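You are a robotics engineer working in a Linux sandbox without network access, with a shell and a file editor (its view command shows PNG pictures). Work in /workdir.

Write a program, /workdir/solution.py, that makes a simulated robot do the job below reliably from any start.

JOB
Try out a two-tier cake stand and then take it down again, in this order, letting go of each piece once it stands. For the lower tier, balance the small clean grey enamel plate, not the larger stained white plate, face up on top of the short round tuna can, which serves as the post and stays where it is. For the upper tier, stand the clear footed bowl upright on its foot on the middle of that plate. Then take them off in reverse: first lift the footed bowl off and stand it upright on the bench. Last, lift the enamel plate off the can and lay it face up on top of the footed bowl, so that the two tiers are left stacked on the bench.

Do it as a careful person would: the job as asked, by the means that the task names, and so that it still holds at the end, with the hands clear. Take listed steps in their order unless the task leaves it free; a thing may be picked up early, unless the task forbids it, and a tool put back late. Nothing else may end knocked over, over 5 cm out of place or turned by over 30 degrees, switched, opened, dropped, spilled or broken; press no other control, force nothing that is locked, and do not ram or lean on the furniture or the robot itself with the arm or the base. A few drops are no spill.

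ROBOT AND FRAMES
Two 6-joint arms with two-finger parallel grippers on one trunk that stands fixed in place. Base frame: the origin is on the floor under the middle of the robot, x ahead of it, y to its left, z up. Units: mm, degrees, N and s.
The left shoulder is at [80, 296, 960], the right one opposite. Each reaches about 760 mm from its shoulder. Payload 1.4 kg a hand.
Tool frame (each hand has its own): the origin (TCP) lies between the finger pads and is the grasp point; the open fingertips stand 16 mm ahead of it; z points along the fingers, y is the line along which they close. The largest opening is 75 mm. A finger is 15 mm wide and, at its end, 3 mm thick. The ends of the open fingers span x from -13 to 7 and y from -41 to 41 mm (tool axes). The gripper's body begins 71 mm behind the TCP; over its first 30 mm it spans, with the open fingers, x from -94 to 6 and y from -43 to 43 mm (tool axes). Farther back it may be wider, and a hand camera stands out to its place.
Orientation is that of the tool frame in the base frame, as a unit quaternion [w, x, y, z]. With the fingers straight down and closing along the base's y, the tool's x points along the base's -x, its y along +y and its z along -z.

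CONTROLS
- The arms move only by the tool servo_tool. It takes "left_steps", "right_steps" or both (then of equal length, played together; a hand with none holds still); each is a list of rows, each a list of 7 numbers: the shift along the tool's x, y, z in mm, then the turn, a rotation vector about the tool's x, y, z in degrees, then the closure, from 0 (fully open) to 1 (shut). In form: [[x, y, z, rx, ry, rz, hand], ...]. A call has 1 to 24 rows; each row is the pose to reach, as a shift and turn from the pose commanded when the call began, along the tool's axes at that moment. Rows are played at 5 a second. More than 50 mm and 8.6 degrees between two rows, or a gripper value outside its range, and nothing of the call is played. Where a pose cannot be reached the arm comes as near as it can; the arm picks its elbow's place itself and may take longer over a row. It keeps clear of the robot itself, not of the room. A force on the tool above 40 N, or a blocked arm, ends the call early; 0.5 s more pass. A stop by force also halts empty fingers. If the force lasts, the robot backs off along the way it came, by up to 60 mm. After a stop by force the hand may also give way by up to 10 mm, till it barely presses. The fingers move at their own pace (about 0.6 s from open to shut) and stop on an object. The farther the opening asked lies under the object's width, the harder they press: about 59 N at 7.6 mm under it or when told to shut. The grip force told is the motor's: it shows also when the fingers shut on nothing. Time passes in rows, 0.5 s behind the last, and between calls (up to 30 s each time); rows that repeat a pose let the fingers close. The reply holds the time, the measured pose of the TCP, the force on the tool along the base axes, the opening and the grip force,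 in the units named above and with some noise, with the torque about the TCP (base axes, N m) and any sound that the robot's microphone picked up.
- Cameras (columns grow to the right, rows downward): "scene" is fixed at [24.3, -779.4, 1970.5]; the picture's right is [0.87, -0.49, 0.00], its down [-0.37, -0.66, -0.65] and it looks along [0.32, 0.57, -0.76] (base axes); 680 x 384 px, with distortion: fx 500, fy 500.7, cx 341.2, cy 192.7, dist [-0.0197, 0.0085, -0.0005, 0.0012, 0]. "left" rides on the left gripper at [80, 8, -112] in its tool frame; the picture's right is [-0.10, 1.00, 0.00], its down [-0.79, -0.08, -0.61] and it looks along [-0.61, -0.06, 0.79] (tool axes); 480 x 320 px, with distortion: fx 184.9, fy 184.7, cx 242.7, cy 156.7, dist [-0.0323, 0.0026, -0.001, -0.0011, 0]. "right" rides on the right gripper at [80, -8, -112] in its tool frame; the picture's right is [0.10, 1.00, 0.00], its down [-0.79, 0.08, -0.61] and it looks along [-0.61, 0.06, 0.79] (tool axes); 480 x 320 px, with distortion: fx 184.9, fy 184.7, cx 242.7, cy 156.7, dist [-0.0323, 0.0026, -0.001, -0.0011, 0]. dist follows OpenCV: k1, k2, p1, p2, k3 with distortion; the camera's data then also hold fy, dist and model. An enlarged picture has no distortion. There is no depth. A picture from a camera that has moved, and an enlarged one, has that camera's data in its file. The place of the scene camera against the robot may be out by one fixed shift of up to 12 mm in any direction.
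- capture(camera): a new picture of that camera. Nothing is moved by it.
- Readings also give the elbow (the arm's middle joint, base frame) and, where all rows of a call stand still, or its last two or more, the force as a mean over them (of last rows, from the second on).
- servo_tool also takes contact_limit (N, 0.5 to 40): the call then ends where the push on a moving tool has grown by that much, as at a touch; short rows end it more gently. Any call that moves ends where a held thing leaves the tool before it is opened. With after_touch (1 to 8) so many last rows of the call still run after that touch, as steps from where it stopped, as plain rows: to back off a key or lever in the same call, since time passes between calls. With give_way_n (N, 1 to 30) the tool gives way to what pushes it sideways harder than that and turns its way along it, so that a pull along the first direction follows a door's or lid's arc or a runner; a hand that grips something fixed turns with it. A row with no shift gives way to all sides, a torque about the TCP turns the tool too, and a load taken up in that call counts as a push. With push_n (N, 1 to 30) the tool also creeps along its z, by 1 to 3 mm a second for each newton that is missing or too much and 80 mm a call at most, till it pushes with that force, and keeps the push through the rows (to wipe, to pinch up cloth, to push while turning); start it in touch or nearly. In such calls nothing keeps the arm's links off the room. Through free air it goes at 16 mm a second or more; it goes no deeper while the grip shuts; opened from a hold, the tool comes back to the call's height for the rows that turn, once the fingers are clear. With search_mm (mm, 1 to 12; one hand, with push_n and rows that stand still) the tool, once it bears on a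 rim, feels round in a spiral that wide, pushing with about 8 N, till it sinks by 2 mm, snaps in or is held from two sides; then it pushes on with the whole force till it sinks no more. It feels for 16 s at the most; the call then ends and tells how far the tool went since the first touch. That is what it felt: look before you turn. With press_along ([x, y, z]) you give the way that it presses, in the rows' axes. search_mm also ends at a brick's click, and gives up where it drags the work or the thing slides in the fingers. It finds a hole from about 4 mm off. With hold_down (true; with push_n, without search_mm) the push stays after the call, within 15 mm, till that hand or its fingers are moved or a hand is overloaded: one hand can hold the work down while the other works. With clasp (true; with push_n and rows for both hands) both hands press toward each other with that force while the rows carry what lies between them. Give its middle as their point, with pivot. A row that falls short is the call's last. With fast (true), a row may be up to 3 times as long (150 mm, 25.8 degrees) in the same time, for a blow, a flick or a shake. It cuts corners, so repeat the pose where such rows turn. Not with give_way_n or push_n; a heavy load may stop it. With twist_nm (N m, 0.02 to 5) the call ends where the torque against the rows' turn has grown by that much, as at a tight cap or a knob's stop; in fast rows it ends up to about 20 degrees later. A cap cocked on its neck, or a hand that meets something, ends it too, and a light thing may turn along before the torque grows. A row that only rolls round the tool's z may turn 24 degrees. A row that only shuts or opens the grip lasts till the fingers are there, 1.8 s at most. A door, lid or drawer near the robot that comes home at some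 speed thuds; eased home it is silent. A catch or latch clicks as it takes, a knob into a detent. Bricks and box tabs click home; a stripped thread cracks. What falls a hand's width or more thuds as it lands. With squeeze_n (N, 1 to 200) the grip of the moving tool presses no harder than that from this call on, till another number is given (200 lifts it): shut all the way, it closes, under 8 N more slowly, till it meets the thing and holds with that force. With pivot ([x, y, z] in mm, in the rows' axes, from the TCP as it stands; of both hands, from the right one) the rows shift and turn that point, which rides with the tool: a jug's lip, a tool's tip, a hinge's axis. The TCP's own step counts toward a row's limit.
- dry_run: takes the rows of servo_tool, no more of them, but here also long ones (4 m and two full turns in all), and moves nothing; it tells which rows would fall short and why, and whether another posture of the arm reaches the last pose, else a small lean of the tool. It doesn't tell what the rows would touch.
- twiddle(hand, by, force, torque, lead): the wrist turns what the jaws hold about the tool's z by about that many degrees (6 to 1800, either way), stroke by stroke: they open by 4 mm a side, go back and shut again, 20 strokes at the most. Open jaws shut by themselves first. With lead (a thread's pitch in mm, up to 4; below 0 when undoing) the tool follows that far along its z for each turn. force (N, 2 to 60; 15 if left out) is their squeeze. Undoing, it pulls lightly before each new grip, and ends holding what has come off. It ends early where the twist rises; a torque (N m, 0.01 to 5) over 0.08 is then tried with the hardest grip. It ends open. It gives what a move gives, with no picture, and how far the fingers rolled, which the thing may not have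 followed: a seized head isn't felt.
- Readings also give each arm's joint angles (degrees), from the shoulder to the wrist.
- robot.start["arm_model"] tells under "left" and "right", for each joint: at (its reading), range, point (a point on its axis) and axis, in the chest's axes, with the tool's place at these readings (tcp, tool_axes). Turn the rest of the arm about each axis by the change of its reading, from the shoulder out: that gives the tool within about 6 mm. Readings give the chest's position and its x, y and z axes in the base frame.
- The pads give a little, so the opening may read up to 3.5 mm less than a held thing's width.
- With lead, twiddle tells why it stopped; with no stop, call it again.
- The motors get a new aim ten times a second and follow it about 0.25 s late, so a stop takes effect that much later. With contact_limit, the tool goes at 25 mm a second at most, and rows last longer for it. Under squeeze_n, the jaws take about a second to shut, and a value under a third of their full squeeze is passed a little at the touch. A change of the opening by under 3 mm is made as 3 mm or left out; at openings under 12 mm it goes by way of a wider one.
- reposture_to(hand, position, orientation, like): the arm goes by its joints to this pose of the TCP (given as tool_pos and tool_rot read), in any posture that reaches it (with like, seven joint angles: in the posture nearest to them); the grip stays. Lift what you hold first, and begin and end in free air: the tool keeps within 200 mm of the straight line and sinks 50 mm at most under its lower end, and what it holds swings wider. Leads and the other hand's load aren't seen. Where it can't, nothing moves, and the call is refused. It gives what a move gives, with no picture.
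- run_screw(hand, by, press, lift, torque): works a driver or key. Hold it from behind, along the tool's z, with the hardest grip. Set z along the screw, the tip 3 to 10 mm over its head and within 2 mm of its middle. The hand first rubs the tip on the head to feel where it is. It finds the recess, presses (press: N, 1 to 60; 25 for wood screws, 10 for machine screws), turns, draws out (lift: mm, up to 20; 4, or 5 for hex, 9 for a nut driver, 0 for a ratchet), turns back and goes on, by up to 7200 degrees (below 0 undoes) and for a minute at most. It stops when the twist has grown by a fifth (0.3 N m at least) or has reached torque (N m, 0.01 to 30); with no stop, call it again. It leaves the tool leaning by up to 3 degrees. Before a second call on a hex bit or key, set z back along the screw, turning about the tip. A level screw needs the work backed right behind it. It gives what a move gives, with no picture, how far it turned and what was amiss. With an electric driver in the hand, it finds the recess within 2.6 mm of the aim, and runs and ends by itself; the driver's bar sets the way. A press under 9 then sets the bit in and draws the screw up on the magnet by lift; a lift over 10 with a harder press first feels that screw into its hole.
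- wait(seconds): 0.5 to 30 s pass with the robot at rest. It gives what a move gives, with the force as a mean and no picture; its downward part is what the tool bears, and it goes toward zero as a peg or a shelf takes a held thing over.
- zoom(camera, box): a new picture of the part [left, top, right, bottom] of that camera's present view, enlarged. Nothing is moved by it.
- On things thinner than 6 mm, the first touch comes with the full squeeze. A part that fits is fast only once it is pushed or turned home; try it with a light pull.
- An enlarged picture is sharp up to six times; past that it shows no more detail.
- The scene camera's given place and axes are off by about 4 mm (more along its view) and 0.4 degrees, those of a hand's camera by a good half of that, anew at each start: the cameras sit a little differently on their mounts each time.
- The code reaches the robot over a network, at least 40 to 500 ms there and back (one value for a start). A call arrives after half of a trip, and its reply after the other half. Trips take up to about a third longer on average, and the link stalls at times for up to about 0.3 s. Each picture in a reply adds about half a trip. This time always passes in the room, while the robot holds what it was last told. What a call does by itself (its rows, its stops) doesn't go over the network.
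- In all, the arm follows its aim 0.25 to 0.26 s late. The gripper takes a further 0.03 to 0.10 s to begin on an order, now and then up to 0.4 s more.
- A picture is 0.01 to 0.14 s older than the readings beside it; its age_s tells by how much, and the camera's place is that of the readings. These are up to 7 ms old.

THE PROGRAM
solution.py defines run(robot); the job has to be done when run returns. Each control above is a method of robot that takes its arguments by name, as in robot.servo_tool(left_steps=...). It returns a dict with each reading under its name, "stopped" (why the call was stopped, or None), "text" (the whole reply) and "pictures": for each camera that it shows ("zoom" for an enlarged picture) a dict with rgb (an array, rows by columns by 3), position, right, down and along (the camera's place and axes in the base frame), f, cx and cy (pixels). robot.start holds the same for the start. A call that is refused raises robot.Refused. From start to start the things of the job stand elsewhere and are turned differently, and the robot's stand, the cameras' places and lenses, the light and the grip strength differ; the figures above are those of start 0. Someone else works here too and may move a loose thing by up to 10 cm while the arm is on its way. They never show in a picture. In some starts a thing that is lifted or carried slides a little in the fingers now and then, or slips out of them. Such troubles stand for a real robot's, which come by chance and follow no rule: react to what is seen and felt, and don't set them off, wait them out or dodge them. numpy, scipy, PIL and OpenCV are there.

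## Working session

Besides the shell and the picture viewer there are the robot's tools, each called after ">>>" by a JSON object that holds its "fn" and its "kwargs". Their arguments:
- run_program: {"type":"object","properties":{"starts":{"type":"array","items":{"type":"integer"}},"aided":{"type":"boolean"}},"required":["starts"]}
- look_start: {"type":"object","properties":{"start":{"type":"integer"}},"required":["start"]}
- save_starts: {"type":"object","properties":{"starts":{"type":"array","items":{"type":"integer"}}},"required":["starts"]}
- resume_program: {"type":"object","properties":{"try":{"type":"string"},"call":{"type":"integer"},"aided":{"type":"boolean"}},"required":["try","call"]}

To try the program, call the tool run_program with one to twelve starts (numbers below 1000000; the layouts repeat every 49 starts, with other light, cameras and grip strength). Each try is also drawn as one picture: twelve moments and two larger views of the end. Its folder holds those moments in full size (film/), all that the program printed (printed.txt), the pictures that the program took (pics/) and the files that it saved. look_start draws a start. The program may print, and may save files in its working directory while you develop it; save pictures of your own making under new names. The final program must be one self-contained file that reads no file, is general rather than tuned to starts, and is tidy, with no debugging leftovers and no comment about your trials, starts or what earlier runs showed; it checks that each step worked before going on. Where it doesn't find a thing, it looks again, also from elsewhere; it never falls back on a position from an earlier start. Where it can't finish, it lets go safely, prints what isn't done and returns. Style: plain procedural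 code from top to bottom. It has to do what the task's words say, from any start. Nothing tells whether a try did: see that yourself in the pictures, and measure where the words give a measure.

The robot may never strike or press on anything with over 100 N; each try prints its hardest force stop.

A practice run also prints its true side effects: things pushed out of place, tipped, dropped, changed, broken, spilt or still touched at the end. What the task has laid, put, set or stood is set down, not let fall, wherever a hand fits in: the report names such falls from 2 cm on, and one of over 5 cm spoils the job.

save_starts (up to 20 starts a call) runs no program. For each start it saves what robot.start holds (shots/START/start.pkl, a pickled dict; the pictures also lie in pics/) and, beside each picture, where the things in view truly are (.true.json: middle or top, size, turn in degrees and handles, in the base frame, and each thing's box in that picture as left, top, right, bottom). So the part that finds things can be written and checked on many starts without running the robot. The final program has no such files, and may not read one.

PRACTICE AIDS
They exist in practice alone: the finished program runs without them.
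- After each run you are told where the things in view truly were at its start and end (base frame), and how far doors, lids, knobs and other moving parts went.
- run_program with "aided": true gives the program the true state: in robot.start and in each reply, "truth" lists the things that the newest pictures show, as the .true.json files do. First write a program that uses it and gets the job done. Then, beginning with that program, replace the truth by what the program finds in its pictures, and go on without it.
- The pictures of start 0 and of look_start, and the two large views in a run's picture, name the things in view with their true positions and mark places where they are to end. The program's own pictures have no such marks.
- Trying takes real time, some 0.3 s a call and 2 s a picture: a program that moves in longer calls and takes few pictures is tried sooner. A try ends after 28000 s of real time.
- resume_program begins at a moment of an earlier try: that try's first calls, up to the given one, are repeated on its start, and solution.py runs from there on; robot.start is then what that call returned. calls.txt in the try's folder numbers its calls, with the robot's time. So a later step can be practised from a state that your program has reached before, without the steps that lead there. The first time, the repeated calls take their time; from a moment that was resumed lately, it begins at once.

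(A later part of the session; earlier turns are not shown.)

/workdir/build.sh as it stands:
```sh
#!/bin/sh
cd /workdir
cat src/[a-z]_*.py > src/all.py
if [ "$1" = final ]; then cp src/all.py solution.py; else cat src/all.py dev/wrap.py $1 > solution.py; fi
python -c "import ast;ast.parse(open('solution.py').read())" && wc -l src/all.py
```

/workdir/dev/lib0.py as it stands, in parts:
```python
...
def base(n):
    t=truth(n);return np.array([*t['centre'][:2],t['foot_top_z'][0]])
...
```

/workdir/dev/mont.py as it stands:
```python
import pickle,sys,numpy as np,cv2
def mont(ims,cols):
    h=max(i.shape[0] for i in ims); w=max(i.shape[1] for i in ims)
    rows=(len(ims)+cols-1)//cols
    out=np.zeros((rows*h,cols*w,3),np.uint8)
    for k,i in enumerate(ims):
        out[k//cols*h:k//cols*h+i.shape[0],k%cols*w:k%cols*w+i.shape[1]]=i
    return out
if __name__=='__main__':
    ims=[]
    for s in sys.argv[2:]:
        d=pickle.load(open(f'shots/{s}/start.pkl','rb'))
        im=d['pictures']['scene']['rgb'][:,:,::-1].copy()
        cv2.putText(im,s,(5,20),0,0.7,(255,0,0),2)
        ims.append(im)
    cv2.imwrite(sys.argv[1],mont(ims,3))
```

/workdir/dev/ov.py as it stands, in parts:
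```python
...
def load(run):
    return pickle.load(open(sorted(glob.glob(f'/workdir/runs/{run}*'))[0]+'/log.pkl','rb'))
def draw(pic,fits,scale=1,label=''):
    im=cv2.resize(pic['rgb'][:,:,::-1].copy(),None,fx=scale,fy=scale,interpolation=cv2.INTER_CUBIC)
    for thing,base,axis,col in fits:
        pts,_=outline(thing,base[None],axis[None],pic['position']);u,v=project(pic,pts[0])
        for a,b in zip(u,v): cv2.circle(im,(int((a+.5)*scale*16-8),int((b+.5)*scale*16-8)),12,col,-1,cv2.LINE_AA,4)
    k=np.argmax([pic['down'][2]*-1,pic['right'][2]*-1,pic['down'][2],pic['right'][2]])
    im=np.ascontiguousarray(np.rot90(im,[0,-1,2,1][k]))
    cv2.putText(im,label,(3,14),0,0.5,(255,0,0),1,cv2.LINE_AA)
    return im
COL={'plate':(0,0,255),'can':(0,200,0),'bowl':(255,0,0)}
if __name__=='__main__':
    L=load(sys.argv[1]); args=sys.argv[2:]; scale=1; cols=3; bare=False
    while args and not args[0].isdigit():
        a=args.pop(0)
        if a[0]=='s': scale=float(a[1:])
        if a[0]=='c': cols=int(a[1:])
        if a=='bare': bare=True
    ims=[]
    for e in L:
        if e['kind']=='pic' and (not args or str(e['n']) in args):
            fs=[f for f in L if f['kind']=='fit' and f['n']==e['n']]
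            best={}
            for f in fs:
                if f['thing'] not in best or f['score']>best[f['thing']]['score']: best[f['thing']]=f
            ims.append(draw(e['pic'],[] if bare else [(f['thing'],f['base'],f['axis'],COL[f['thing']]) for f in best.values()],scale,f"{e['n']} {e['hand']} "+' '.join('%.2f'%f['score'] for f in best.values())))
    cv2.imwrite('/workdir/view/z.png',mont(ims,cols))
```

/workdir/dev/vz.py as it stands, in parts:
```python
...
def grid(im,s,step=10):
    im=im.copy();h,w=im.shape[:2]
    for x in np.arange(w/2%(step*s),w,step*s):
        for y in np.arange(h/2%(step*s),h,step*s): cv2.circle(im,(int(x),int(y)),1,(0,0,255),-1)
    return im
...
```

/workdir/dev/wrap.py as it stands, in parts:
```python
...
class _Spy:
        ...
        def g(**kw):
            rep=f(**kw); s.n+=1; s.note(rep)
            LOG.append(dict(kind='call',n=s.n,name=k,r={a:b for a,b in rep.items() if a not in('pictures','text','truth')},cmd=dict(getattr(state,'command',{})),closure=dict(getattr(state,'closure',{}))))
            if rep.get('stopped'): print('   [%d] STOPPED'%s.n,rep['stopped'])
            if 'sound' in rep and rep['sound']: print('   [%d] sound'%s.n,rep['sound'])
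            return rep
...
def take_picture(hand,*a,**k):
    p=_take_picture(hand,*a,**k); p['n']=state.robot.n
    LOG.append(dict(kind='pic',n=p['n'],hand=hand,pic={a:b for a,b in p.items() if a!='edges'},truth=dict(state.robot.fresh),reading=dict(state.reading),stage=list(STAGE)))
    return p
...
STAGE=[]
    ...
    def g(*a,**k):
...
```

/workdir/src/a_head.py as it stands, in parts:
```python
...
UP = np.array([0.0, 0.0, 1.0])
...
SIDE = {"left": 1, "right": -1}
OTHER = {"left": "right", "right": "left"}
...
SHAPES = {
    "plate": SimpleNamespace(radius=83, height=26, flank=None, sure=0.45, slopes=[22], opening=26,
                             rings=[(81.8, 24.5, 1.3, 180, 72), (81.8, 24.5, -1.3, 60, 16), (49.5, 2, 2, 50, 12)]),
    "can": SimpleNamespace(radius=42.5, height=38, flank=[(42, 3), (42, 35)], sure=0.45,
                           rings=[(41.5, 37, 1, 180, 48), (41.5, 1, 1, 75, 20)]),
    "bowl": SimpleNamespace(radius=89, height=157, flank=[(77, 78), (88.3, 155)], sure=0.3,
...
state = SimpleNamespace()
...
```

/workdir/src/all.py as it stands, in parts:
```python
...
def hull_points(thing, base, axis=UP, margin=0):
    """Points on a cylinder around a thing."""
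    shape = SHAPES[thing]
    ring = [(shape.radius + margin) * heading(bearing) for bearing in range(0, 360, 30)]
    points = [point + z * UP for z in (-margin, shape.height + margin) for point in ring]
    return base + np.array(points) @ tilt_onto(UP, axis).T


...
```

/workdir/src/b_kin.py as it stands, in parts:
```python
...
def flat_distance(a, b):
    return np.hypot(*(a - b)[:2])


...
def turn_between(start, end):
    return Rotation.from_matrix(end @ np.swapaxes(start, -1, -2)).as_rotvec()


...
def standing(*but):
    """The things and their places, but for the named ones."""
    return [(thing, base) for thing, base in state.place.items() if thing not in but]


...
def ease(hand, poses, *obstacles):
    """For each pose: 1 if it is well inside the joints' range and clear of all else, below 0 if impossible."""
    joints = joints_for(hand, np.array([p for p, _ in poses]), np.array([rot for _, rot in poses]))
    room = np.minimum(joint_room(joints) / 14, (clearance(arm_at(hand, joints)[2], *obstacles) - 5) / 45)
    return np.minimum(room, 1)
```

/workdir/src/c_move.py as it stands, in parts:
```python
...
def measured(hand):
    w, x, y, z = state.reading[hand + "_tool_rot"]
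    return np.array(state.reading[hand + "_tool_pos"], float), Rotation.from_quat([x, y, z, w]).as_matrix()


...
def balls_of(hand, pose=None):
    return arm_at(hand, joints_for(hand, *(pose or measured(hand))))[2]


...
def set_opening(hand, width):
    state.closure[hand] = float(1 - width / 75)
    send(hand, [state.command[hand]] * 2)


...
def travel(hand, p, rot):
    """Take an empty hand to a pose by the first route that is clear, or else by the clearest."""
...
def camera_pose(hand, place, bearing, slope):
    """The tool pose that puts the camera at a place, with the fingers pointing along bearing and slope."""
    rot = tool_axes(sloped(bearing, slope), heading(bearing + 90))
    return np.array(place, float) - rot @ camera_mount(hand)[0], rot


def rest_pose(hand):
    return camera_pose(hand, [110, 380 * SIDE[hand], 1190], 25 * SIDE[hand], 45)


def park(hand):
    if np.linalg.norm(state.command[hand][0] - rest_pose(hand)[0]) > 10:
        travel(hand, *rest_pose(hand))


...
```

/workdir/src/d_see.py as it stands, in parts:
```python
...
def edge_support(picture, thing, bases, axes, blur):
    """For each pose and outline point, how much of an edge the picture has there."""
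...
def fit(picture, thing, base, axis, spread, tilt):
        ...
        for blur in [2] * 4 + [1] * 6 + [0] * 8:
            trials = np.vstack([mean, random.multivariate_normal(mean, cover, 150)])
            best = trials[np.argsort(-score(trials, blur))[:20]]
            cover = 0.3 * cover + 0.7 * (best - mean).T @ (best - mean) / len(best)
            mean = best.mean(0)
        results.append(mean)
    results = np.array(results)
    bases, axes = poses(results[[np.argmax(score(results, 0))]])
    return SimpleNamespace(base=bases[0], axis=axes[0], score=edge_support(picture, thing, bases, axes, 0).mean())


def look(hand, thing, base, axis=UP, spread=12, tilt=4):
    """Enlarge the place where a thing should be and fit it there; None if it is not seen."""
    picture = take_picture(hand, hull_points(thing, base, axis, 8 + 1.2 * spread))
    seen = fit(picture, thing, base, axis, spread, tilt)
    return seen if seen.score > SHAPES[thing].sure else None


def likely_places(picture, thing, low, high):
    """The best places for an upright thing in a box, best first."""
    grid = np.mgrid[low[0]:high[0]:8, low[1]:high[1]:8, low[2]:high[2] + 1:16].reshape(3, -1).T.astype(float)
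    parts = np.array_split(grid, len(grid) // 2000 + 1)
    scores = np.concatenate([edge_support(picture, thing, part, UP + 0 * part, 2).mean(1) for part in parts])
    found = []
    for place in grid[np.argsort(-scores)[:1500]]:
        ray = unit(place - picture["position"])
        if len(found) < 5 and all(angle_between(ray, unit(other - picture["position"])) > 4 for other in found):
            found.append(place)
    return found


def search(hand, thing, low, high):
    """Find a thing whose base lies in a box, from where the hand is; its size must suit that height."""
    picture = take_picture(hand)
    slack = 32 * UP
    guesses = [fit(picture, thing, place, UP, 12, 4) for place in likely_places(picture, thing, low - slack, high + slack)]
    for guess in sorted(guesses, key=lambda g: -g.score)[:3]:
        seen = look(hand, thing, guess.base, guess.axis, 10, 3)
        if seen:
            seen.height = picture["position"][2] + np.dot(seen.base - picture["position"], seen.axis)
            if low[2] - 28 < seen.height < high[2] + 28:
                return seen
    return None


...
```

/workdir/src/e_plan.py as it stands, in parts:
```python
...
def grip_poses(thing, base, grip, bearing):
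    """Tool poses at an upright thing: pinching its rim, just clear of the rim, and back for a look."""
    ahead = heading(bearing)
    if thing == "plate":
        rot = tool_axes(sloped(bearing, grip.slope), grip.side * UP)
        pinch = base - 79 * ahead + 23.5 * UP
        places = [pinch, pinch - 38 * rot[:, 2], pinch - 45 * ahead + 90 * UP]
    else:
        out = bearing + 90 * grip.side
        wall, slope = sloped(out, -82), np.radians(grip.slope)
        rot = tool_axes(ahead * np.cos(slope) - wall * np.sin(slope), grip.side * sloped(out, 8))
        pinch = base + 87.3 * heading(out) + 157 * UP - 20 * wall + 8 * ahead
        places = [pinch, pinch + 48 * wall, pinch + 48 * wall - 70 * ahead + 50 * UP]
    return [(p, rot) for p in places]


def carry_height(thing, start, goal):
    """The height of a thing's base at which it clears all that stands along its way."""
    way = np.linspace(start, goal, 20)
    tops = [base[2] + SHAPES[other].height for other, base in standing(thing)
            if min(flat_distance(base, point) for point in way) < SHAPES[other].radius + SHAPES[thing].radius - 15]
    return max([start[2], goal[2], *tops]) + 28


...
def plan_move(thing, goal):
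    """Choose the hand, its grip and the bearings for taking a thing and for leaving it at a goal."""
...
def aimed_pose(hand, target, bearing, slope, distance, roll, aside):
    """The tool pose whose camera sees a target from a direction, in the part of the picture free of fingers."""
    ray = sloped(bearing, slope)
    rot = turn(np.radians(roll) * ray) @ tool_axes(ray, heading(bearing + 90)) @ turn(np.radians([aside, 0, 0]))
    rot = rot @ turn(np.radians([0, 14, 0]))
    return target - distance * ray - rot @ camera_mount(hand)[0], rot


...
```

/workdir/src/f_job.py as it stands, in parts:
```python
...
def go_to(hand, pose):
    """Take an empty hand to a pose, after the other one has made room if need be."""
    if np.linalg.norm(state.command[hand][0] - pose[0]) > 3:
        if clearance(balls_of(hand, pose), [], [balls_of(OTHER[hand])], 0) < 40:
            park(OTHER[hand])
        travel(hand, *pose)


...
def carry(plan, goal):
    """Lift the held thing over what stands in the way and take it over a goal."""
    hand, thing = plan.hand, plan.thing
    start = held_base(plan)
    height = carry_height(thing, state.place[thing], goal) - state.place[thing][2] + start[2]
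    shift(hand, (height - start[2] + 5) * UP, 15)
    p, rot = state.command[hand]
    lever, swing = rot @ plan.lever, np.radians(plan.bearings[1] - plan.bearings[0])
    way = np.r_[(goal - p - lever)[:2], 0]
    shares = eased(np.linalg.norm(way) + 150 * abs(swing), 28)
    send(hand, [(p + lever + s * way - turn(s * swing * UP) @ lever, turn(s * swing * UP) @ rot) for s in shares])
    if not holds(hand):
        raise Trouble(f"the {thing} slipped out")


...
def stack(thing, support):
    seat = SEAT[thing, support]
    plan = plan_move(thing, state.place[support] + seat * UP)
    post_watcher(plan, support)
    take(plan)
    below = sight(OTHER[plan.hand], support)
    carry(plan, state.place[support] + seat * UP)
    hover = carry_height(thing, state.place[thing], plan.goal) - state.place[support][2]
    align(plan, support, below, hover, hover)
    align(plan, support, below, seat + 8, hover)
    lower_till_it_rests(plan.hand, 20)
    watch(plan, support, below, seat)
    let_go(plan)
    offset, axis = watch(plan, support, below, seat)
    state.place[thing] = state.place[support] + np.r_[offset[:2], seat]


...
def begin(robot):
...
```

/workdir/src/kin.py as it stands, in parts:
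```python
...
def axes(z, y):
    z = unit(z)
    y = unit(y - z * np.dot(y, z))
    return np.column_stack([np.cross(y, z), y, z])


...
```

View /workdir/view/z.png

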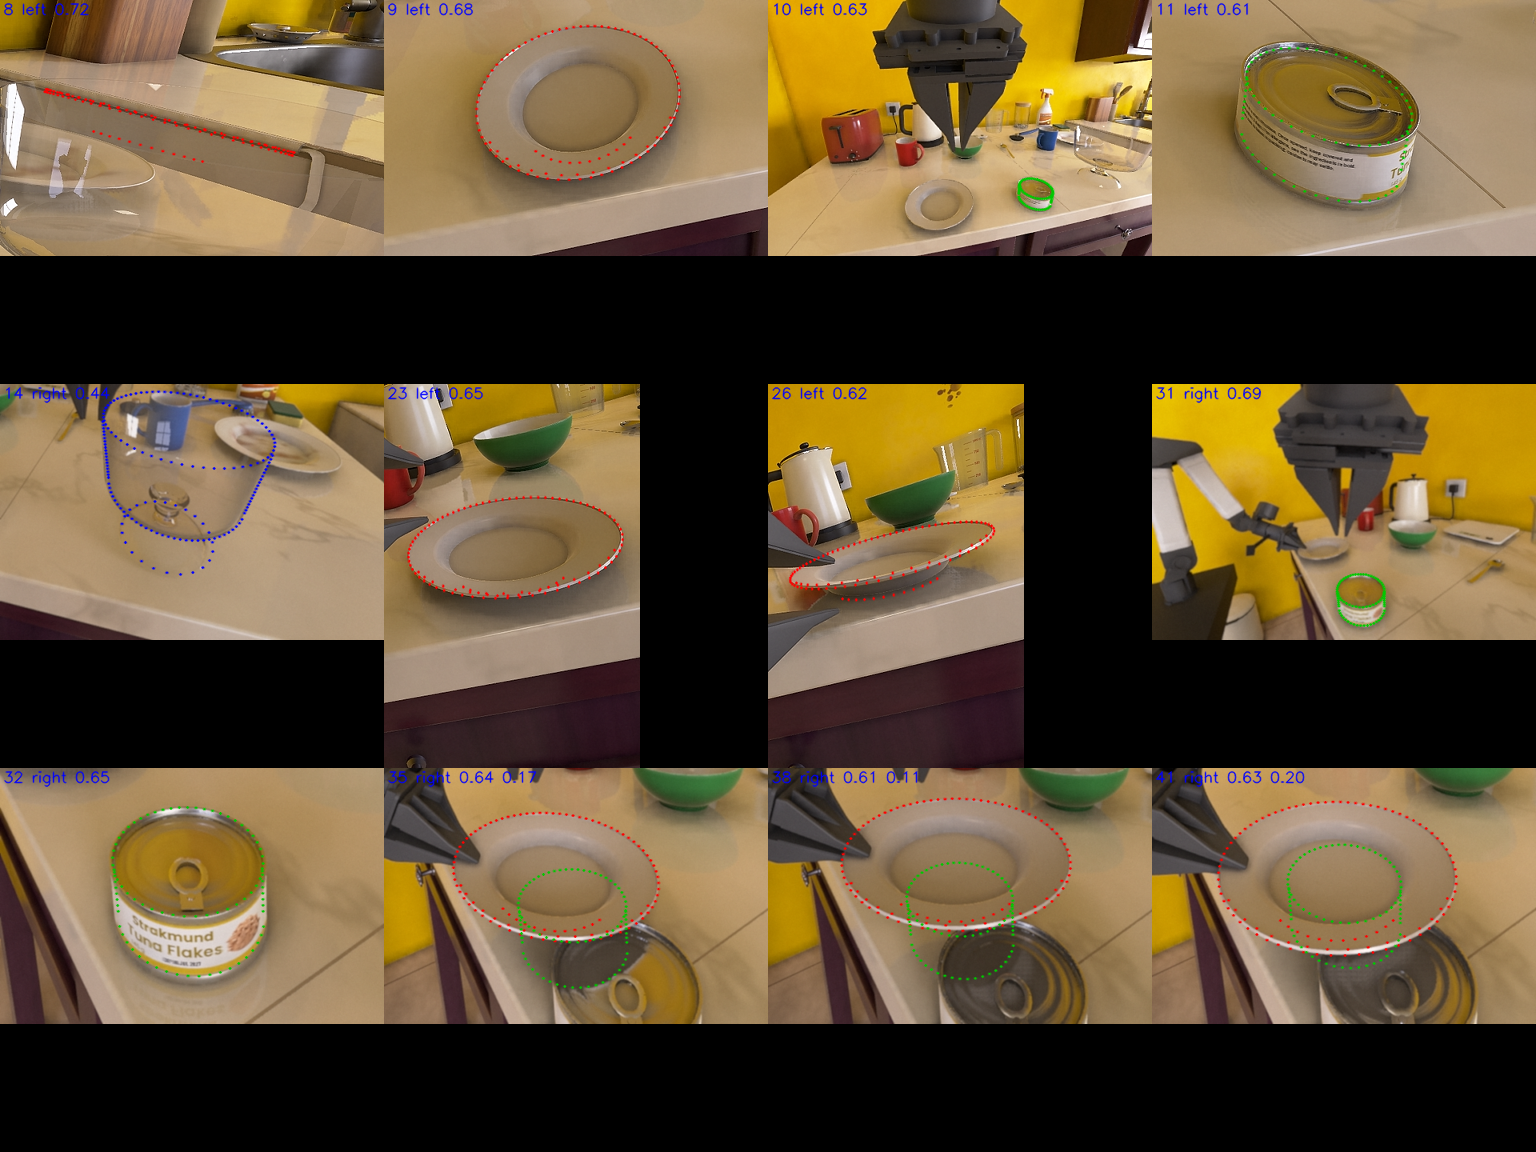

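```bash
cd /workdir && cat > dev/calls.py <<'E'
import sys
sys.path.insert(0,'/workdir/dev')
from ov import *
np.set_printoptions(precision=1,suppress=True,linewidth=220)
L=load(sys.argv[1]);h=sys.argv[2];a,b=int(sys.argv[3]),int(sys.argv[4])
C=[e for e in L if e['kind']=='call']
for i,e in enumerate(C):
    if a<=e['n']<=b:
        r=e['r']
        if h+'_tool_pos' not in r: continue
        state.reading=r;p,R=measured(h)
        cp,cR=C[min(i+1,len(C)-1)]['cmd'][h]
        print(e['n'],e['name'][:5],'p',p,'p-cmd',p-cp,'rot',np.degrees(turn_between(cR,R)),'w',r[h+'_width'],'F',r[h+'_force'],'M',r[h+'_moment'])
        for q in L:
            if q['kind']=='pic' and q['n']==e['n']: print('      ',{k:(t['centre'],t['tilt'],t['foot_top_z']) for k,t in q['truth'].items() if k in sys.argv[5:]})
E
python dev/calls.py 025 left 23 55 plate
```

```text
24 servo p [360.3 278.1 931.7] p-cmd [0.4 0.7 3.1] rot [-0.1 -0.3 -0.4] w 25.9 F [-0.2, 1.0, 3.1] M [0.01, 0.03, -0.03]
25 servo p [360.1 278.9 929. ] p-cmd [0.1 0.  2.3] rot [-0.1 -0.1 -0.4] w 25.9 F [-0.7, 0.2, 1.8] M [-0.05, 0.06, -0.03]
27 servo p [389.6 263.1 917.4] p-cmd [-1.3  1.1  4.2] rot [-0.1 -0.8 -0.3] w 25.8 F [-4.9, 0.8, 3.2] M [0.04, 0.05, -0.06]
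28 servo p [392.1 262.7 917.5] p-cmd [-0.1  1.9  6.1] rot [-0.3 -1.4 -0.4] w 25.7 F [-2.1, 1.9, 2.5] M [-0.02, 0.05, -0.09]
29 servo p [392.6 262.2 917.4] p-cmd [1.6 2.1 8. ] rot [-0.2 -2.  -0.5] w 25.7 F [-3.7, 2.3, 2.6] M [-0.02, 0.01, -0.06]
30 servo p [393.4 261.2 917.8] p-cmd [2.4 1.1 8.4] rot [-0.3 -2.1 -0.5] w 3.9 F [-2.4, 1.8, 2.3] M [-0.03, -0.03, 0.01]
33 servo p [386.8 260.7 969.6] p-cmd [ -4.2   0.6 -10.8] rot [-0.6  2.1  0.4] w 3.9 F [-0.2, -0.8, -4.0] M [0.01, 0.01, -0.05]
34 servo p [369.   44.3 968.2] p-cmd [ -2.7   6.9 -12.2] rot [1.7 1.6 0.6] w 3.8 F [-2.3, 4.3, -0.7] M [0.01, 0.05, -0.02]
36 servo p [367.   20.8 987.8] p-cmd [ -2.7   3.4 -10.2] rot [ 1.8  1.8 -0.2] w 3.8 F [0.4, 0.6, 1.9] M [0.1, 0.13, -0.07]
37 servo p [366.9  23.4 985.7] p-cmd [ -2.7   2.5 -10.2] rot [ 1.6  1.8 -0.3] w 3.8 F [0.0, -0.2, 1.7] M [0.12, 0.15, -0.02]
40 servo p [366.4  25.6 966.5] p-cmd [ -3.5   2.6 -10.2] rot [ 1.9  1.8 -0.3] w 3.8 F [-0.3, 0.3, 1.6] M [0.12, 0.13, -0.01]
42 servo p [366.8  25.4 963.1] p-cmd [-3.1  2.4 -9.6] rot [ 1.7  1.8 -0.2] w 3.8 F [-0.5, -0.9, 1.4] M [0.1, 0.15, 0.03]
43 servo p [367.5  24.7 962.5] p-cmd [-2.4  1.7 -6.2] rot [ 1.3  1.3 -0.1] w 3.8 F [-1.5, -0.2, 2.7] M [0.1, 0.12, 0.01]
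44 servo p [368.4  23.6 961.3] p-cmd [-1.5  0.6 -3.4] rot [ 0.9  0.9 -0.2] w 3.8 F [-0.3, -0.3, 2.8] M [0.1, 0.07, 0.02]
45 servo p [368.8  23.6 960.4] p-cmd [-1.1  0.6 -0.3] rot [ 0.4  0.4 -0.2] w 3.8 F [-0.6, 0.4, 1.8] M [0.07, 0.11, 0.04]
46 servo p [369.7  22.7 959.5] p-cmd [-0.2 -0.3  2.8] rot [-0.  -0.1 -0.2] w 3.8 F [0.5, -0.8, 2.7] M [0.09, 0.06, 0.0]
47 servo p [371.2  21.5 958.6] p-cmd [ 1.3 -1.5  5.9] rot [-0.6 -0.5 -0.2] w 3.8 F [-0.8, -2.2, 2.3] M [0.04, 0.08, -0.01]
48 servo p [371.7  20.9 957.7] p-cmd [ 1.8 -2.1  9. ] rot [-1.1 -1.  -0.2] w 3.8 F [-0.6, -0.1, 3.3] M [0.07, 0.04, 0.0]
49 servo p [370.4  21.9 958.5] p-cmd [ 0.5 -1.1  2.8] rot [-0.7 -0.5 -0.1] w 3.8 F [1.1, -0.7, -3.0] M [-0.12, -0.11, 0.01]
51 servo p [369.3  23.2 954. ] p-cmd [-0.6  0.2 -1.7] rot [ 0.1  0.4 -0.2] w 25.8 F [-0.2, 0.2, -2.3] M [-0.1, -0.09, -0.01]
52 servo p [369.9  22.5 956.5] p-cmd [-1.1  0.8 -3.7] rot [0.6 0.6 0.1] w 25.8 F [0.7, 0.1, -0.6] M [0.02, 0.08, -0.05]
53 servo p [342.4  37.5 978. ] p-cmd [ 2.  -1.8  3.6] rot [-0.  -0.6  0. ] w 25.8 F [3.2, -0.7, -1.2] M [-0.02, -0.07, -0.08]
54 servo p [ 334.8   43.2 1008. ] p-cmd [-1.4  1.5 -4.3] rot [0.3 0.3 0. ] w 25.8 F [-0.2, 2.3, -2.9] M [-0.07, -0.09, -0.03]
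```

```bash
cd /workdir && python - <<'E'
def sub(f,a,b):
    s=open(f).read(); assert a in s,(f,a); open(f,'w').write(s.replace(a,b))
sub('src/e_plan.py',"return max([start[2], goal[2], *tops]) + 28","return max([start[2], goal[2], *tops]) + 55")
sub('src/e_plan.py',"base - 79 * ahead + 23.5 * UP","base - 79 * ahead + 25 * UP")
sub('src/a_head.py',"opening=26","opening=24")
sub('src/e_plan.py',"""    return max([start[2], goal[2], *tops])""","""    return max([start[2], goal[2], *tops])""")
sub('src/e_plan.py',"""    tops = [base[2] + SHAPES[other].height for other, base in standing(thing)
            if min(flat_distance(base, point) for point in way) < SHAPES[other].radius + SHAPES[thing].radius - 15]""","""    tops = [base[2] + SHAPES[other].height for other, base in standing(thing)
            if min(flat_distance(base, point) for point in way) < SHAPES[other].radius + SHAPES[thing].radius - 15]""")
sub('src/f_job.py',"(height - start[2] + 5) * UP","(height - start[2] + 14) * UP")
sub('src/f_job.py',"""    hover = carry_height(thing, state.place[thing], plan.goal) - state.place[support][2]
""","""    hover = carry_height(thing, state.place[thing], plan.goal) - state.place[support][2] - 28
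""")
sub('src/d_see.py',"""    for guess in sorted(guesses, key=lambda g: -g.score)[:3]:
        seen = look(hand, thing, guess.base, guess.axis, 10, 3)
        if seen:
            seen.height = picture["position"][2] + np.dot(seen.base - picture["position"], seen.axis)
            if low[2] - 28 < seen.height < high[2] + 28:
                return seen
""","""    guesses = [guess for guess in guesses if low[2] - 50 < guess.height < high[2] + 50]
    for guess in sorted(guesses, key=lambda g: -g.score)[:3]:
        seen = look(hand, thing, guess.base, guess.axis, 10, 3)
        if seen and low[2] - 30 < seen.height < high[2] + 25:
            return seen
""")
sub('src/d_see.py',"""    return SimpleNamespace(base=bases[0], axis=axes[0], score=edge_support(picture, thing, bases, axes, 0).mean())""","""    height = picture["position"][2] + np.dot(bases[0] - picture["position"], axes[0])
    return SimpleNamespace(base=bases[0], axis=axes[0], height=height,
                           score=edge_support(picture, thing, bases, axes, 0).mean())""")
sub('src/d_see.py',"""    parts = np.array_split(grid, len(grid) // 2000 + 1)""","""    grid = grid[np.linalg.norm((grid - picture["position"])[:, :2], axis=1) < 620]
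    parts = np.array_split(grid, len(grid) // 2000 + 1)""")
E
./build.sh
```

```text
802 src/all.py
```

>>> {"fn": "run_program", "kwargs": {"starts": [0,1], "aided": true}}

```text
start 0: the program ran to its end; ended at 53 s after 33 calls; force stops 0; side effects: enamel plate is still touched; picture: runs/026_start0/film.png
truly, at the start (base frame, mm): enamel plate middle [454.0, 226.0, 913.0], turned -85.0 degrees; can of tuna middle [429.0, -18.0, 919.0], turned -30.0 degrees; footed trifle bowl middle [465.0, -284.0, 978.0], turned -39.0 degrees; tiled bench top [760.0, 20.0, 900.0], turned -90.0 degrees; cutlery drawer middle [586.0, -305.0, 746.0], slid to 0.1 (shut 0.0, open 380.0); towel drawer middle [586.0, 345.0, 746.0], slid to 0.0 (shut 0.0, open 380.0); mug middle [700.0, 320.0, 947.0], turned -120.0 degrees; mug middle [710.0, -280.0, 947.0], turned 110.0 degrees; cereal bowl middle [720.0, 100.0, 934.0], turned -90.0 degrees
truly, at the end (base frame, mm): enamel plate middle [454.0, 226.0, 913.0], turned -85.0 degrees; can of tuna middle [429.0, -18.0, 919.0], turned -30.0 degrees; footed trifle bowl middle [465.0, -284.0, 978.0], turned -39.0 degrees; tiled bench top [760.0, 20.0, 900.0], turned -90.0 degrees; cereal bowl middle [720.0, 100.0, 934.0], turned -90.0 degrees; towel drawer middle [586.0, 345.0, 746.0], slid to 0.0 (shut 0.0, open 380.0); mug middle [700.0, 320.0, 947.0], turned -120.0 degrees; teaspoon middle [720.0, -100.0, 907.0], turned -5.0 degrees
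truly, parts that move: cutlery drawer slides from 0 (shut) to 380 (open) mm: 0.1 at the start, 0.1 to 0.1 on the way, 0.1 at the end; towel drawer slides from 0 (shut) to 380 (open) mm: 0 at the start, 0 to 0 on the way, 0 at the end
[7] locate plate [465.6 237.  900. ] | plate 0.68 | plate c[454. 226. 913.] t0 z900.0
[9] locate can [470.3 -33.7 900. ] | can 0.62 | can c[429. -18. 919.] t0 z900.0
[12] locate bowl [ 472.2 -287.2  900. ] | bowl 0.45 | bowl c[ 465. -284.  978.] t0 z900.0
[12] plan_move plate right side 1 slope 22 bearings [45. 25.] merit 1.56
[12] plan_watch left [ 495.7  154.7 1090.1]
[18] sight right plate [452.2 232.1 900. ] lean 1.8 h 900| 0.76 | plate c[454. 226. 913.] t0 z900.0
[21] sight right plate [451.8 231.1 900. ] lean 1.8 h 902| 0.73 | plate c[454. 226. 913.] t0 z900.0
[29] take w 3.9
[33] TROUBLE in stack/sight : the can is not where it was
Traceback (most recent call last):
  File "solution.py", line 868, in run
    try: _run(_Spy(robot))
         ~~~~^^^^^^^^^^^^^
  File "solution.py", line 798, in run
    stack("plate", "can")
    ~~~~~^^^^^^^^^^^^^^^^
  File "solution.py", line 843, in g
    out=f(*a,**k)
  File "solution.py", line 759, in stack
    below = sight(OTHER[plan.hand], support)
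  File "solution.py", line 843, in g
    out=f(*a,**k)
  File "solution.py", line 636, in sight
    raise Trouble(f"the {thing} is not where it was")
<run_path>.Trouble: the can is not where it was
calls 33 time None cpu 19

start 1: the program ran to its end; ended at 57 s after 30 calls; force stops 0; side effects: enamel plate is still touched; picture: runs/026_start1/film.png
truly, at the start (base frame, mm): enamel plate middle [522.0, 282.0, 913.0], turned 1.0 degrees; can of tuna middle [567.0, -61.0, 919.0], turned -28.0 degrees; footed trifle bowl middle [510.0, -250.0, 978.0], turned -90.0 degrees; tiled bench top [760.0, 20.0, 900.0], turned -90.0 degrees; towel drawer middle [586.0, 345.0, 746.0], slid to 0.0 (shut 0.0, open 380.0); cutlery drawer middle [586.0, -305.0, 746.0], slid to 0.1 (shut 0.0, open 380.0); mug middle [700.0, 320.0, 947.0], turned -120.0 degrees; mug middle [710.0, -280.0, 947.0], turned 110.0 degrees
truly, at the end (base frame, mm): enamel plate middle [571.0, -59.0, 999.0], turned -11.0 degrees; can of tuna middle [567.0, -61.0, 919.0], turned -28.0 degrees; footed trifle bowl middle [510.0, -250.0, 978.0], turned -90.0 degrees; tiled bench top [760.0, 20.0, 900.0], turned -90.0 degrees; cereal bowl middle [720.0, 100.0, 934.0], turned -90.0 degrees; teaspoon middle [720.0, -100.0, 907.0], turned -5.0 degrees; mug middle [710.0, -280.0, 947.0], turned 110.0 degrees; cutlery drawer middle [586.0, -305.0, 746.0], slid to 0.1 (shut 0.0, open 380.0); mug middle [700.0, 320.0, 947.0], turned -120.0 degrees; kitchen scale tare button middle [914.0, -45.0, 919.0], slid to -0.0 (shut 0.0, open 2.0); sink stopper middle [860.0, -230.0, 917.0], turned -90.0 degrees
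truly, parts that move: towel drawer slides from 0 (shut) to 380 (open) mm: 0 at the start, 0 to 0 on the way, 0 at the end; cutlery drawer slides from 0 (shut) to 380 (open) mm: 0.1 at the start, 0.1 to 0.1 on the way, 0.1 at the end; toaster browning dial turns from 0 (shut) to 250 (open) degrees: 100 at the start, 100 to 100 on the way, 100 at the end; kitchen scale tare button slides from 0 (shut) to 2 (open) mm: -0 at the start, -0 to -0 on the way, -0 at the end
[7] locate plate [529.6 274.2 900. ] | plate 0.72 | plate c[522. 282. 913.] t0 z900.0
[9] locate can [609.7 -98.5 900. ] | can 0.60 | can c[567. -61. 919.] t0 z900.0
[13] locate bowl [ 556.5 -243.2  900. ] | bowl 0.32 | bowl c[ 510. -250.  978.] t0 z900.0
[13] plan_move plate left side -1 slope 22 bearings [-15. -25.] merit 1.56
[13] plan_watch right [ 462.3 -182.2 1121.8]
[19] sight left plate [521.3 279.1 900. ] lean 1.5 h 900| 0.67 | plate c[522. 282. 913.] t0 z900.0
[25] take w 4.0
[27] sight right can [576.4 -63.2 900. ] lean 4.4 h 893| 0.63 | can c[567. -61. 919.] t0 z900.0
[29] carry w 4.0
[30] TROUBLE in stack/align/watch : the plate is not to be seen over the can
Traceback (most recent call last):
  File "solution.py", line 868, in run
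    try: _run(_Spy(robot))
         ~~~~^^^^^^^^^^^^^
  File "solution.py", line 798, in run
    stack("plate", "can")
    ~~~~~^^^^^^^^^^^^^^^^
  File "solution.py", line 843, in g
    out=f(*a,**k)
  File "solution.py", line 762, in stack
    align(plan, support, below, hover, hover)
    ~~~~~^^^^^^^^^^^^^^^^^^^^^^^^^^^^^^^^^^^^
  File "solution.py", line 843, in g
    out=f(*a,**k)
  File "solution.py", line 723, in align
    offset, axis = watch(plan, support, below, now)
                   ~~~~~^^^^^^^^^^^^^^^^^^^^^^^^^^^
  File "solution.py", line 843, in g
    out=f(*a,**k)
  File "solution.py", line 715, in watch
    raise Trouble(f"the {plan.thing} is not to be seen over the {support}")
<run_path>.Trouble: the plate is not to be seen over the can
calls 30 time None cpu 17
```

```bash
cd /workdir && python - <<'E'
s=open('dev/ov.py').read()
s=s.replace("""    im=np.ascontiguousarray(np.rot90(im,[0,-1,2,1][k]))
""","""    im=np.ascontiguousarray(np.rot90(im,[0,0,2,2][k]))
""")
s=s.replace("""if __name__=='__main__':
    L=load(sys.argv[1]); args=sys.argv[2:]; scale=1; cols=3; bare=False
    while args and not args[0].isdigit():
        a=args.pop(0)
        if a[0]=='s': scale=float(a[1:])
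        if a[0]=='c': cols=int(a[1:])
        if a=='bare': bare=True
    ims=[]
    for e in L:
        if e['kind']=='pic' and (not args or str(e['n']) in args):""","""if __name__=='__main__':
  scale=0.8; cols=3; bare=False; groups=[]
  for a in sys.argv[1:]:
        if a[0]=='s': scale=float(a[1:])
        elif a[0]=='c': cols=int(a[1:])
        elif a=='bare': bare=True
        elif '_' in a or a[0]=='0': groups.append((a,[]))
        else: groups[-1][1].append(a)
  ims=[]
  for run_,args in groups:
    L=load(run_)
    for e in L:
        if e['kind']=='pic' and (not args or str(e['n']) in args):""")
s=s.replace("    cv2.imwrite('/workdir/view/z.png',mont(ims,cols))","  cv2.imwrite('/workdir/view/z.png',mont(ims,cols))")
s=s.replace("f'/workdir/runs/{run}*'))[0]","f'/workdir/runs/{run}')+glob.glob(f'/workdir/runs/{run}_*'))[0]")
open('dev/ov.py','w').write(s)
E
python dev/ov.py c4 026_start0 9 30 31 32 33 026_start1 9 11 12 13 26 27 30
```

```text
(no output)
```

View /workdir/view/z.png

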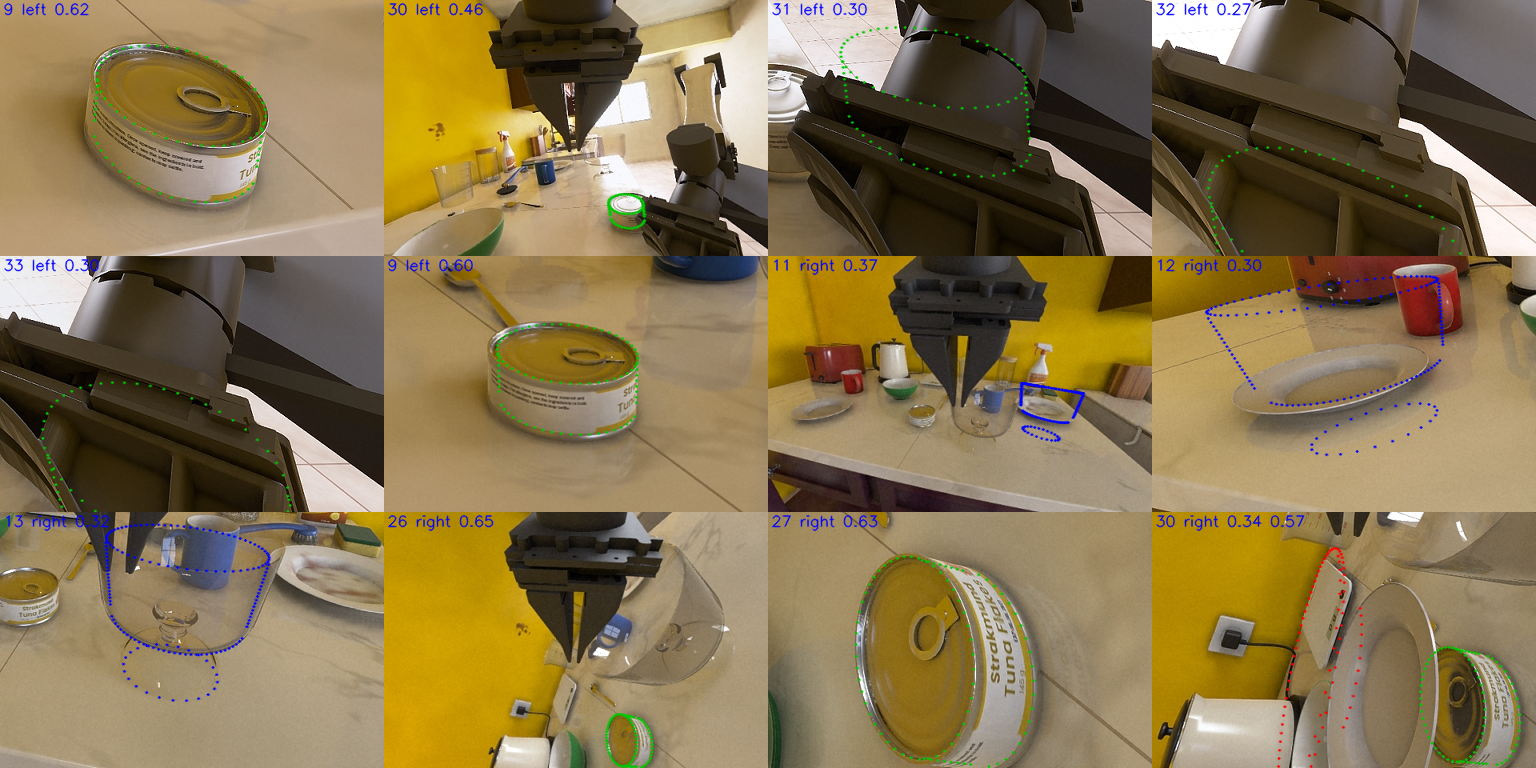

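```bash
cd /workdir && python - <<'E'
import sys
sys.path.insert(0,'dev')
from ov import *
L=load('026_start1')
for e in L:
    if e['kind']=='pic' and e['n'] in (9,11,27): print(e['n'],e['truth'],{k:v for k,v in e['pic'].items() if k!='rgb'},'\n')
E
ls runs/026_start1/pics | head -20; cat shots/1/pics/000_left.true.json | head -c 1500
```

```text
9 {'plate': {'name': 'enamel plate', 'centre': [522.0, 282.0, 913.0], 'size': [166.0, 166.0, 26.0], 'yaw': 1.0, 'tilt': 0, 'foot_top_z': [900.0, 926.0]}, 'can': {'name': 'can of tuna', 'centre': [567.0, -61.0, 919.0], 'size': [85.0, 85.0, 38.0], 'yaw': -28.0, 'tilt': 0, 'foot_top_z': [900.0, 938.0]}, 'bowl': {'name': 'footed trifle bowl', 'centre': [510.0, -250.0, 978.0], 'size': [179.0, 175.0, 157.0], 'yaw': -90.0, 'tilt': 0, 'foot_top_z': [900.0, 1057.0]}} {'position': array([ 150.6,  229.7, 1189.3]), 'right': array([0.1666, 0.9841, 0.0612]), 'down': array([ 0.2575, -0.1033,  0.9607]), 'along': array([ 0.9518, -0.1443, -0.2705]), 'f': 1030.6, 'cx': 735.1, 'cy': 384.5, 'age_s': 0.029, 'n': 9} 

11 {'plate': {'name': 'enamel plate', 'centre': [522.0, 282.0, 913.0], 'size': [166.0, 166.0, 26.0], 'yaw': 1.0, 'tilt': 0, 'foot_top_z': [900.0, 926.0]}, 'can': {'name': 'can of tuna', 'centre': [567.0, -61.0, 919.0], 'size': [85.0, 85.0, 38.0], 'yaw': -28.0, 'tilt': 0, 'foot_top_z': [900.0, 938.0]}, 'bowl': {'name': 'footed trifle bowl', 'centre': [510.0, -250.0, 978.0], 'size': [179.0, 175.0, 157.0], 'yaw': -90.0, 'tilt': 0, 'foot_top_z': [900.0, 1057.0]}} {'position': array([ 151.5, -230.3, 1187.9]), 'right': array([-0.1702,  0.9835, -0.0616]), 'down': array([0.2634, 0.1055, 0.9589]), 'along': array([ 0.9495,  0.1469, -0.277 ]), 'f': 184.9, 'cx': 242.7, 'cy': 156.7, 'fy': 184.7, 'dist': array([-0.0323,  0.0026, -0.001 , -0.0011,  0.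    ]), 'model': 'radial', 'age_s': 0.033, 'n': 11} 

27 {'plate': {'name': 'enamel plate', 'centre': [523.0, 283.0, 914.0], 'size': [166.0, 166.0, 26.0], 'yaw': 2.0, 'tilt': 1, 'foot_top_z': [899.0, 928.0]}, 'can': {'name': 'can of tuna', 'centre': [567.0, -61.0, 919.0], 'size': [85.0, 85.0, 38.0], 'yaw': -28.0, 'tilt': 0, 'foot_top_z': [900.0, 938.0]}, 'bowl': {'name': 'footed trifle bowl', 'centre': [510.0, -250.0, 978.0], 'size': [179.0, 175.0, 157.0], 'yaw': -90.0, 'tilt': 0, 'foot_top_z': [900.0, 1057.0]}} {'position': array([ 327.9, -173.4, 1155.2]), 'right': array([0.236 , 0.3438, 0.9089]), 'down': array([-0.015 , -0.9339,  0.3572]), 'along': array([ 0.9717, -0.098 , -0.2152]), 'f': 695.0, 'cx': 525.6, 'cy': 606.0, 'age_s': 0.053, 'n': 27} 

000_left.json
000_left.png
000_right.json
000_right.png
000_scene.json
000_scene.png
007_left.json
007_left.png
008_zoom.json
008_zoom.png
010_left.json
010_left.png
011_zoom.json
011_zoom.png
014_right.json
014_right.png
015_zoom.json
015_zoom.png
016_zoom.json
016_zoom.png
{"time_s": 0.0, "things": [{"name": "enamel plate", "centre": [522.0, 282.0, 913.0], "size": [166.0, 166.0, 26.0], "yaw": 1.0, "tilt": 0, "foot_top_z": [900.0, 926.0]}, {"name": "can of tuna", "centre": [567.0, -61.0, 919.0], "size": [85.0, 85.0, 38.0], "yaw": -28.0, "tilt": 0, "foot_top_z": [900.0, 938.0], "box": [13, 287, 90, 327]}, {"name": "footed trifle bowl", "centre": [510.0, -250.0, 978.0], "size": [179.0, 175.0, 157.0], "yaw": -90.0, "tilt": 0, "foot_top_z": [900.0, 1057.0]}, {"name": "tiled bench", "top": [760.0, 20.0, 900.0], "size": [1360.0, 740.0], "yaw": -90.0}, {"name": "towel drawer", "centre": [586.0, 345.0, 746.0], "handles": [[365.0, 345.0, 774.0]], "moves": "slides", "axis": [-1.0, 0.0, 0.0], "now": 0.0, "shut_open": [0.0, 380.0], "box":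 [66, 98, 494, 203]}, {"name": "cutlery drawer", "centre": [586.0, -305.0, 746.0], "handles": [[365.0, -305.0, 774.0]], "moves": "slides", "axis": [-1.0, 0.0, 0.0], "now": 0.1, "shut_open": [0.0, 380.0], "box": [-12, 144, 104, 213]}, {"name": "mug", "centre": [700.0, 320.0, 947.0], "size": [116.0, 78.0, 95.0], "yaw": -120.0, "tilt": 0, "foot_top_z": [900.0, 995.0], "handles": [[673.0, 274.0, 955.0]]}, {"name": "mug", "centre": [710.0, -280.0, 947.0], "size": [116.0, 78.0, 95.0], "yaw": 110.0, "tilt": 0, "foot_top_z": [900.0, 995.0], "handles": [[692.0, -230.0, 955.0]], "box": [-1, 315, 18, 323]}]}
```

```bash
cd /workdir && cat > dev/collect.py <<'E'

def _run(robot):
    begin(robot)
    def tp(t): return np.r_[TRUTH[t]['centre'][:2],900.]
    for hand in SIDE:
        travel(hand,*camera_pose(hand,[150,230*SIDE[hand],1190],-5*SIDE[hand],53)); STAGE[:]=['survey']; take_picture(hand)
    for t in SHAPES: state.place[t]=tp(t)
    def shot(hand,t,tag,m=32):
        STAGE[:]=[tag,t]; take_picture(hand,hull_points(t,tp(t),UP,m))
    shot('left','plate','survey',45);shot('left' if tp('can')[1]>0 else 'right','can','survey',45);shot('right','bowl','survey',45)
    rng=np.random.default_rng(int(tp('can')[0]*1000+tp('bowl')[1]*-1+robot.start['left_tool_pos'][1]))
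    for t,sup in (('plate','can'),('bowl','can')):
        plan=plan_move(t,state.place[sup]+38*UP)
        go_to(plan.hand,grip_poses(t,tp(t),plan.grip,plan.bearings[0])[2]); set_opening(plan.hand,SHAPES[t].opening)
        shot(plan.hand,t,'far'); set_opening(plan.hand,6); park(plan.hand)
    for t,hand,slope in (('can','right',26),('can','left',34),('bowl','right',34),('bowl','left',24),('bowl','right',8),('plate','left',26)):
        for k in range(400):
            pose=aimed_pose(hand,tp(t)+UP*SHAPES[t].height*0.6,rng.uniform(-100,100),slope,rng.uniform(280,400),rng.uniform(-80,80),rng.uniform(-15,15))
            if ease(hand,[pose],standing(),[balls_of(OTHER[hand],rest_pose(OTHER[hand]))])[0]>0.7:
                go_to(hand,pose); shot(hand,t,'watch'); park(hand); break
E
./build.sh dev/collect.py
```

```text
802 src/all.py
```

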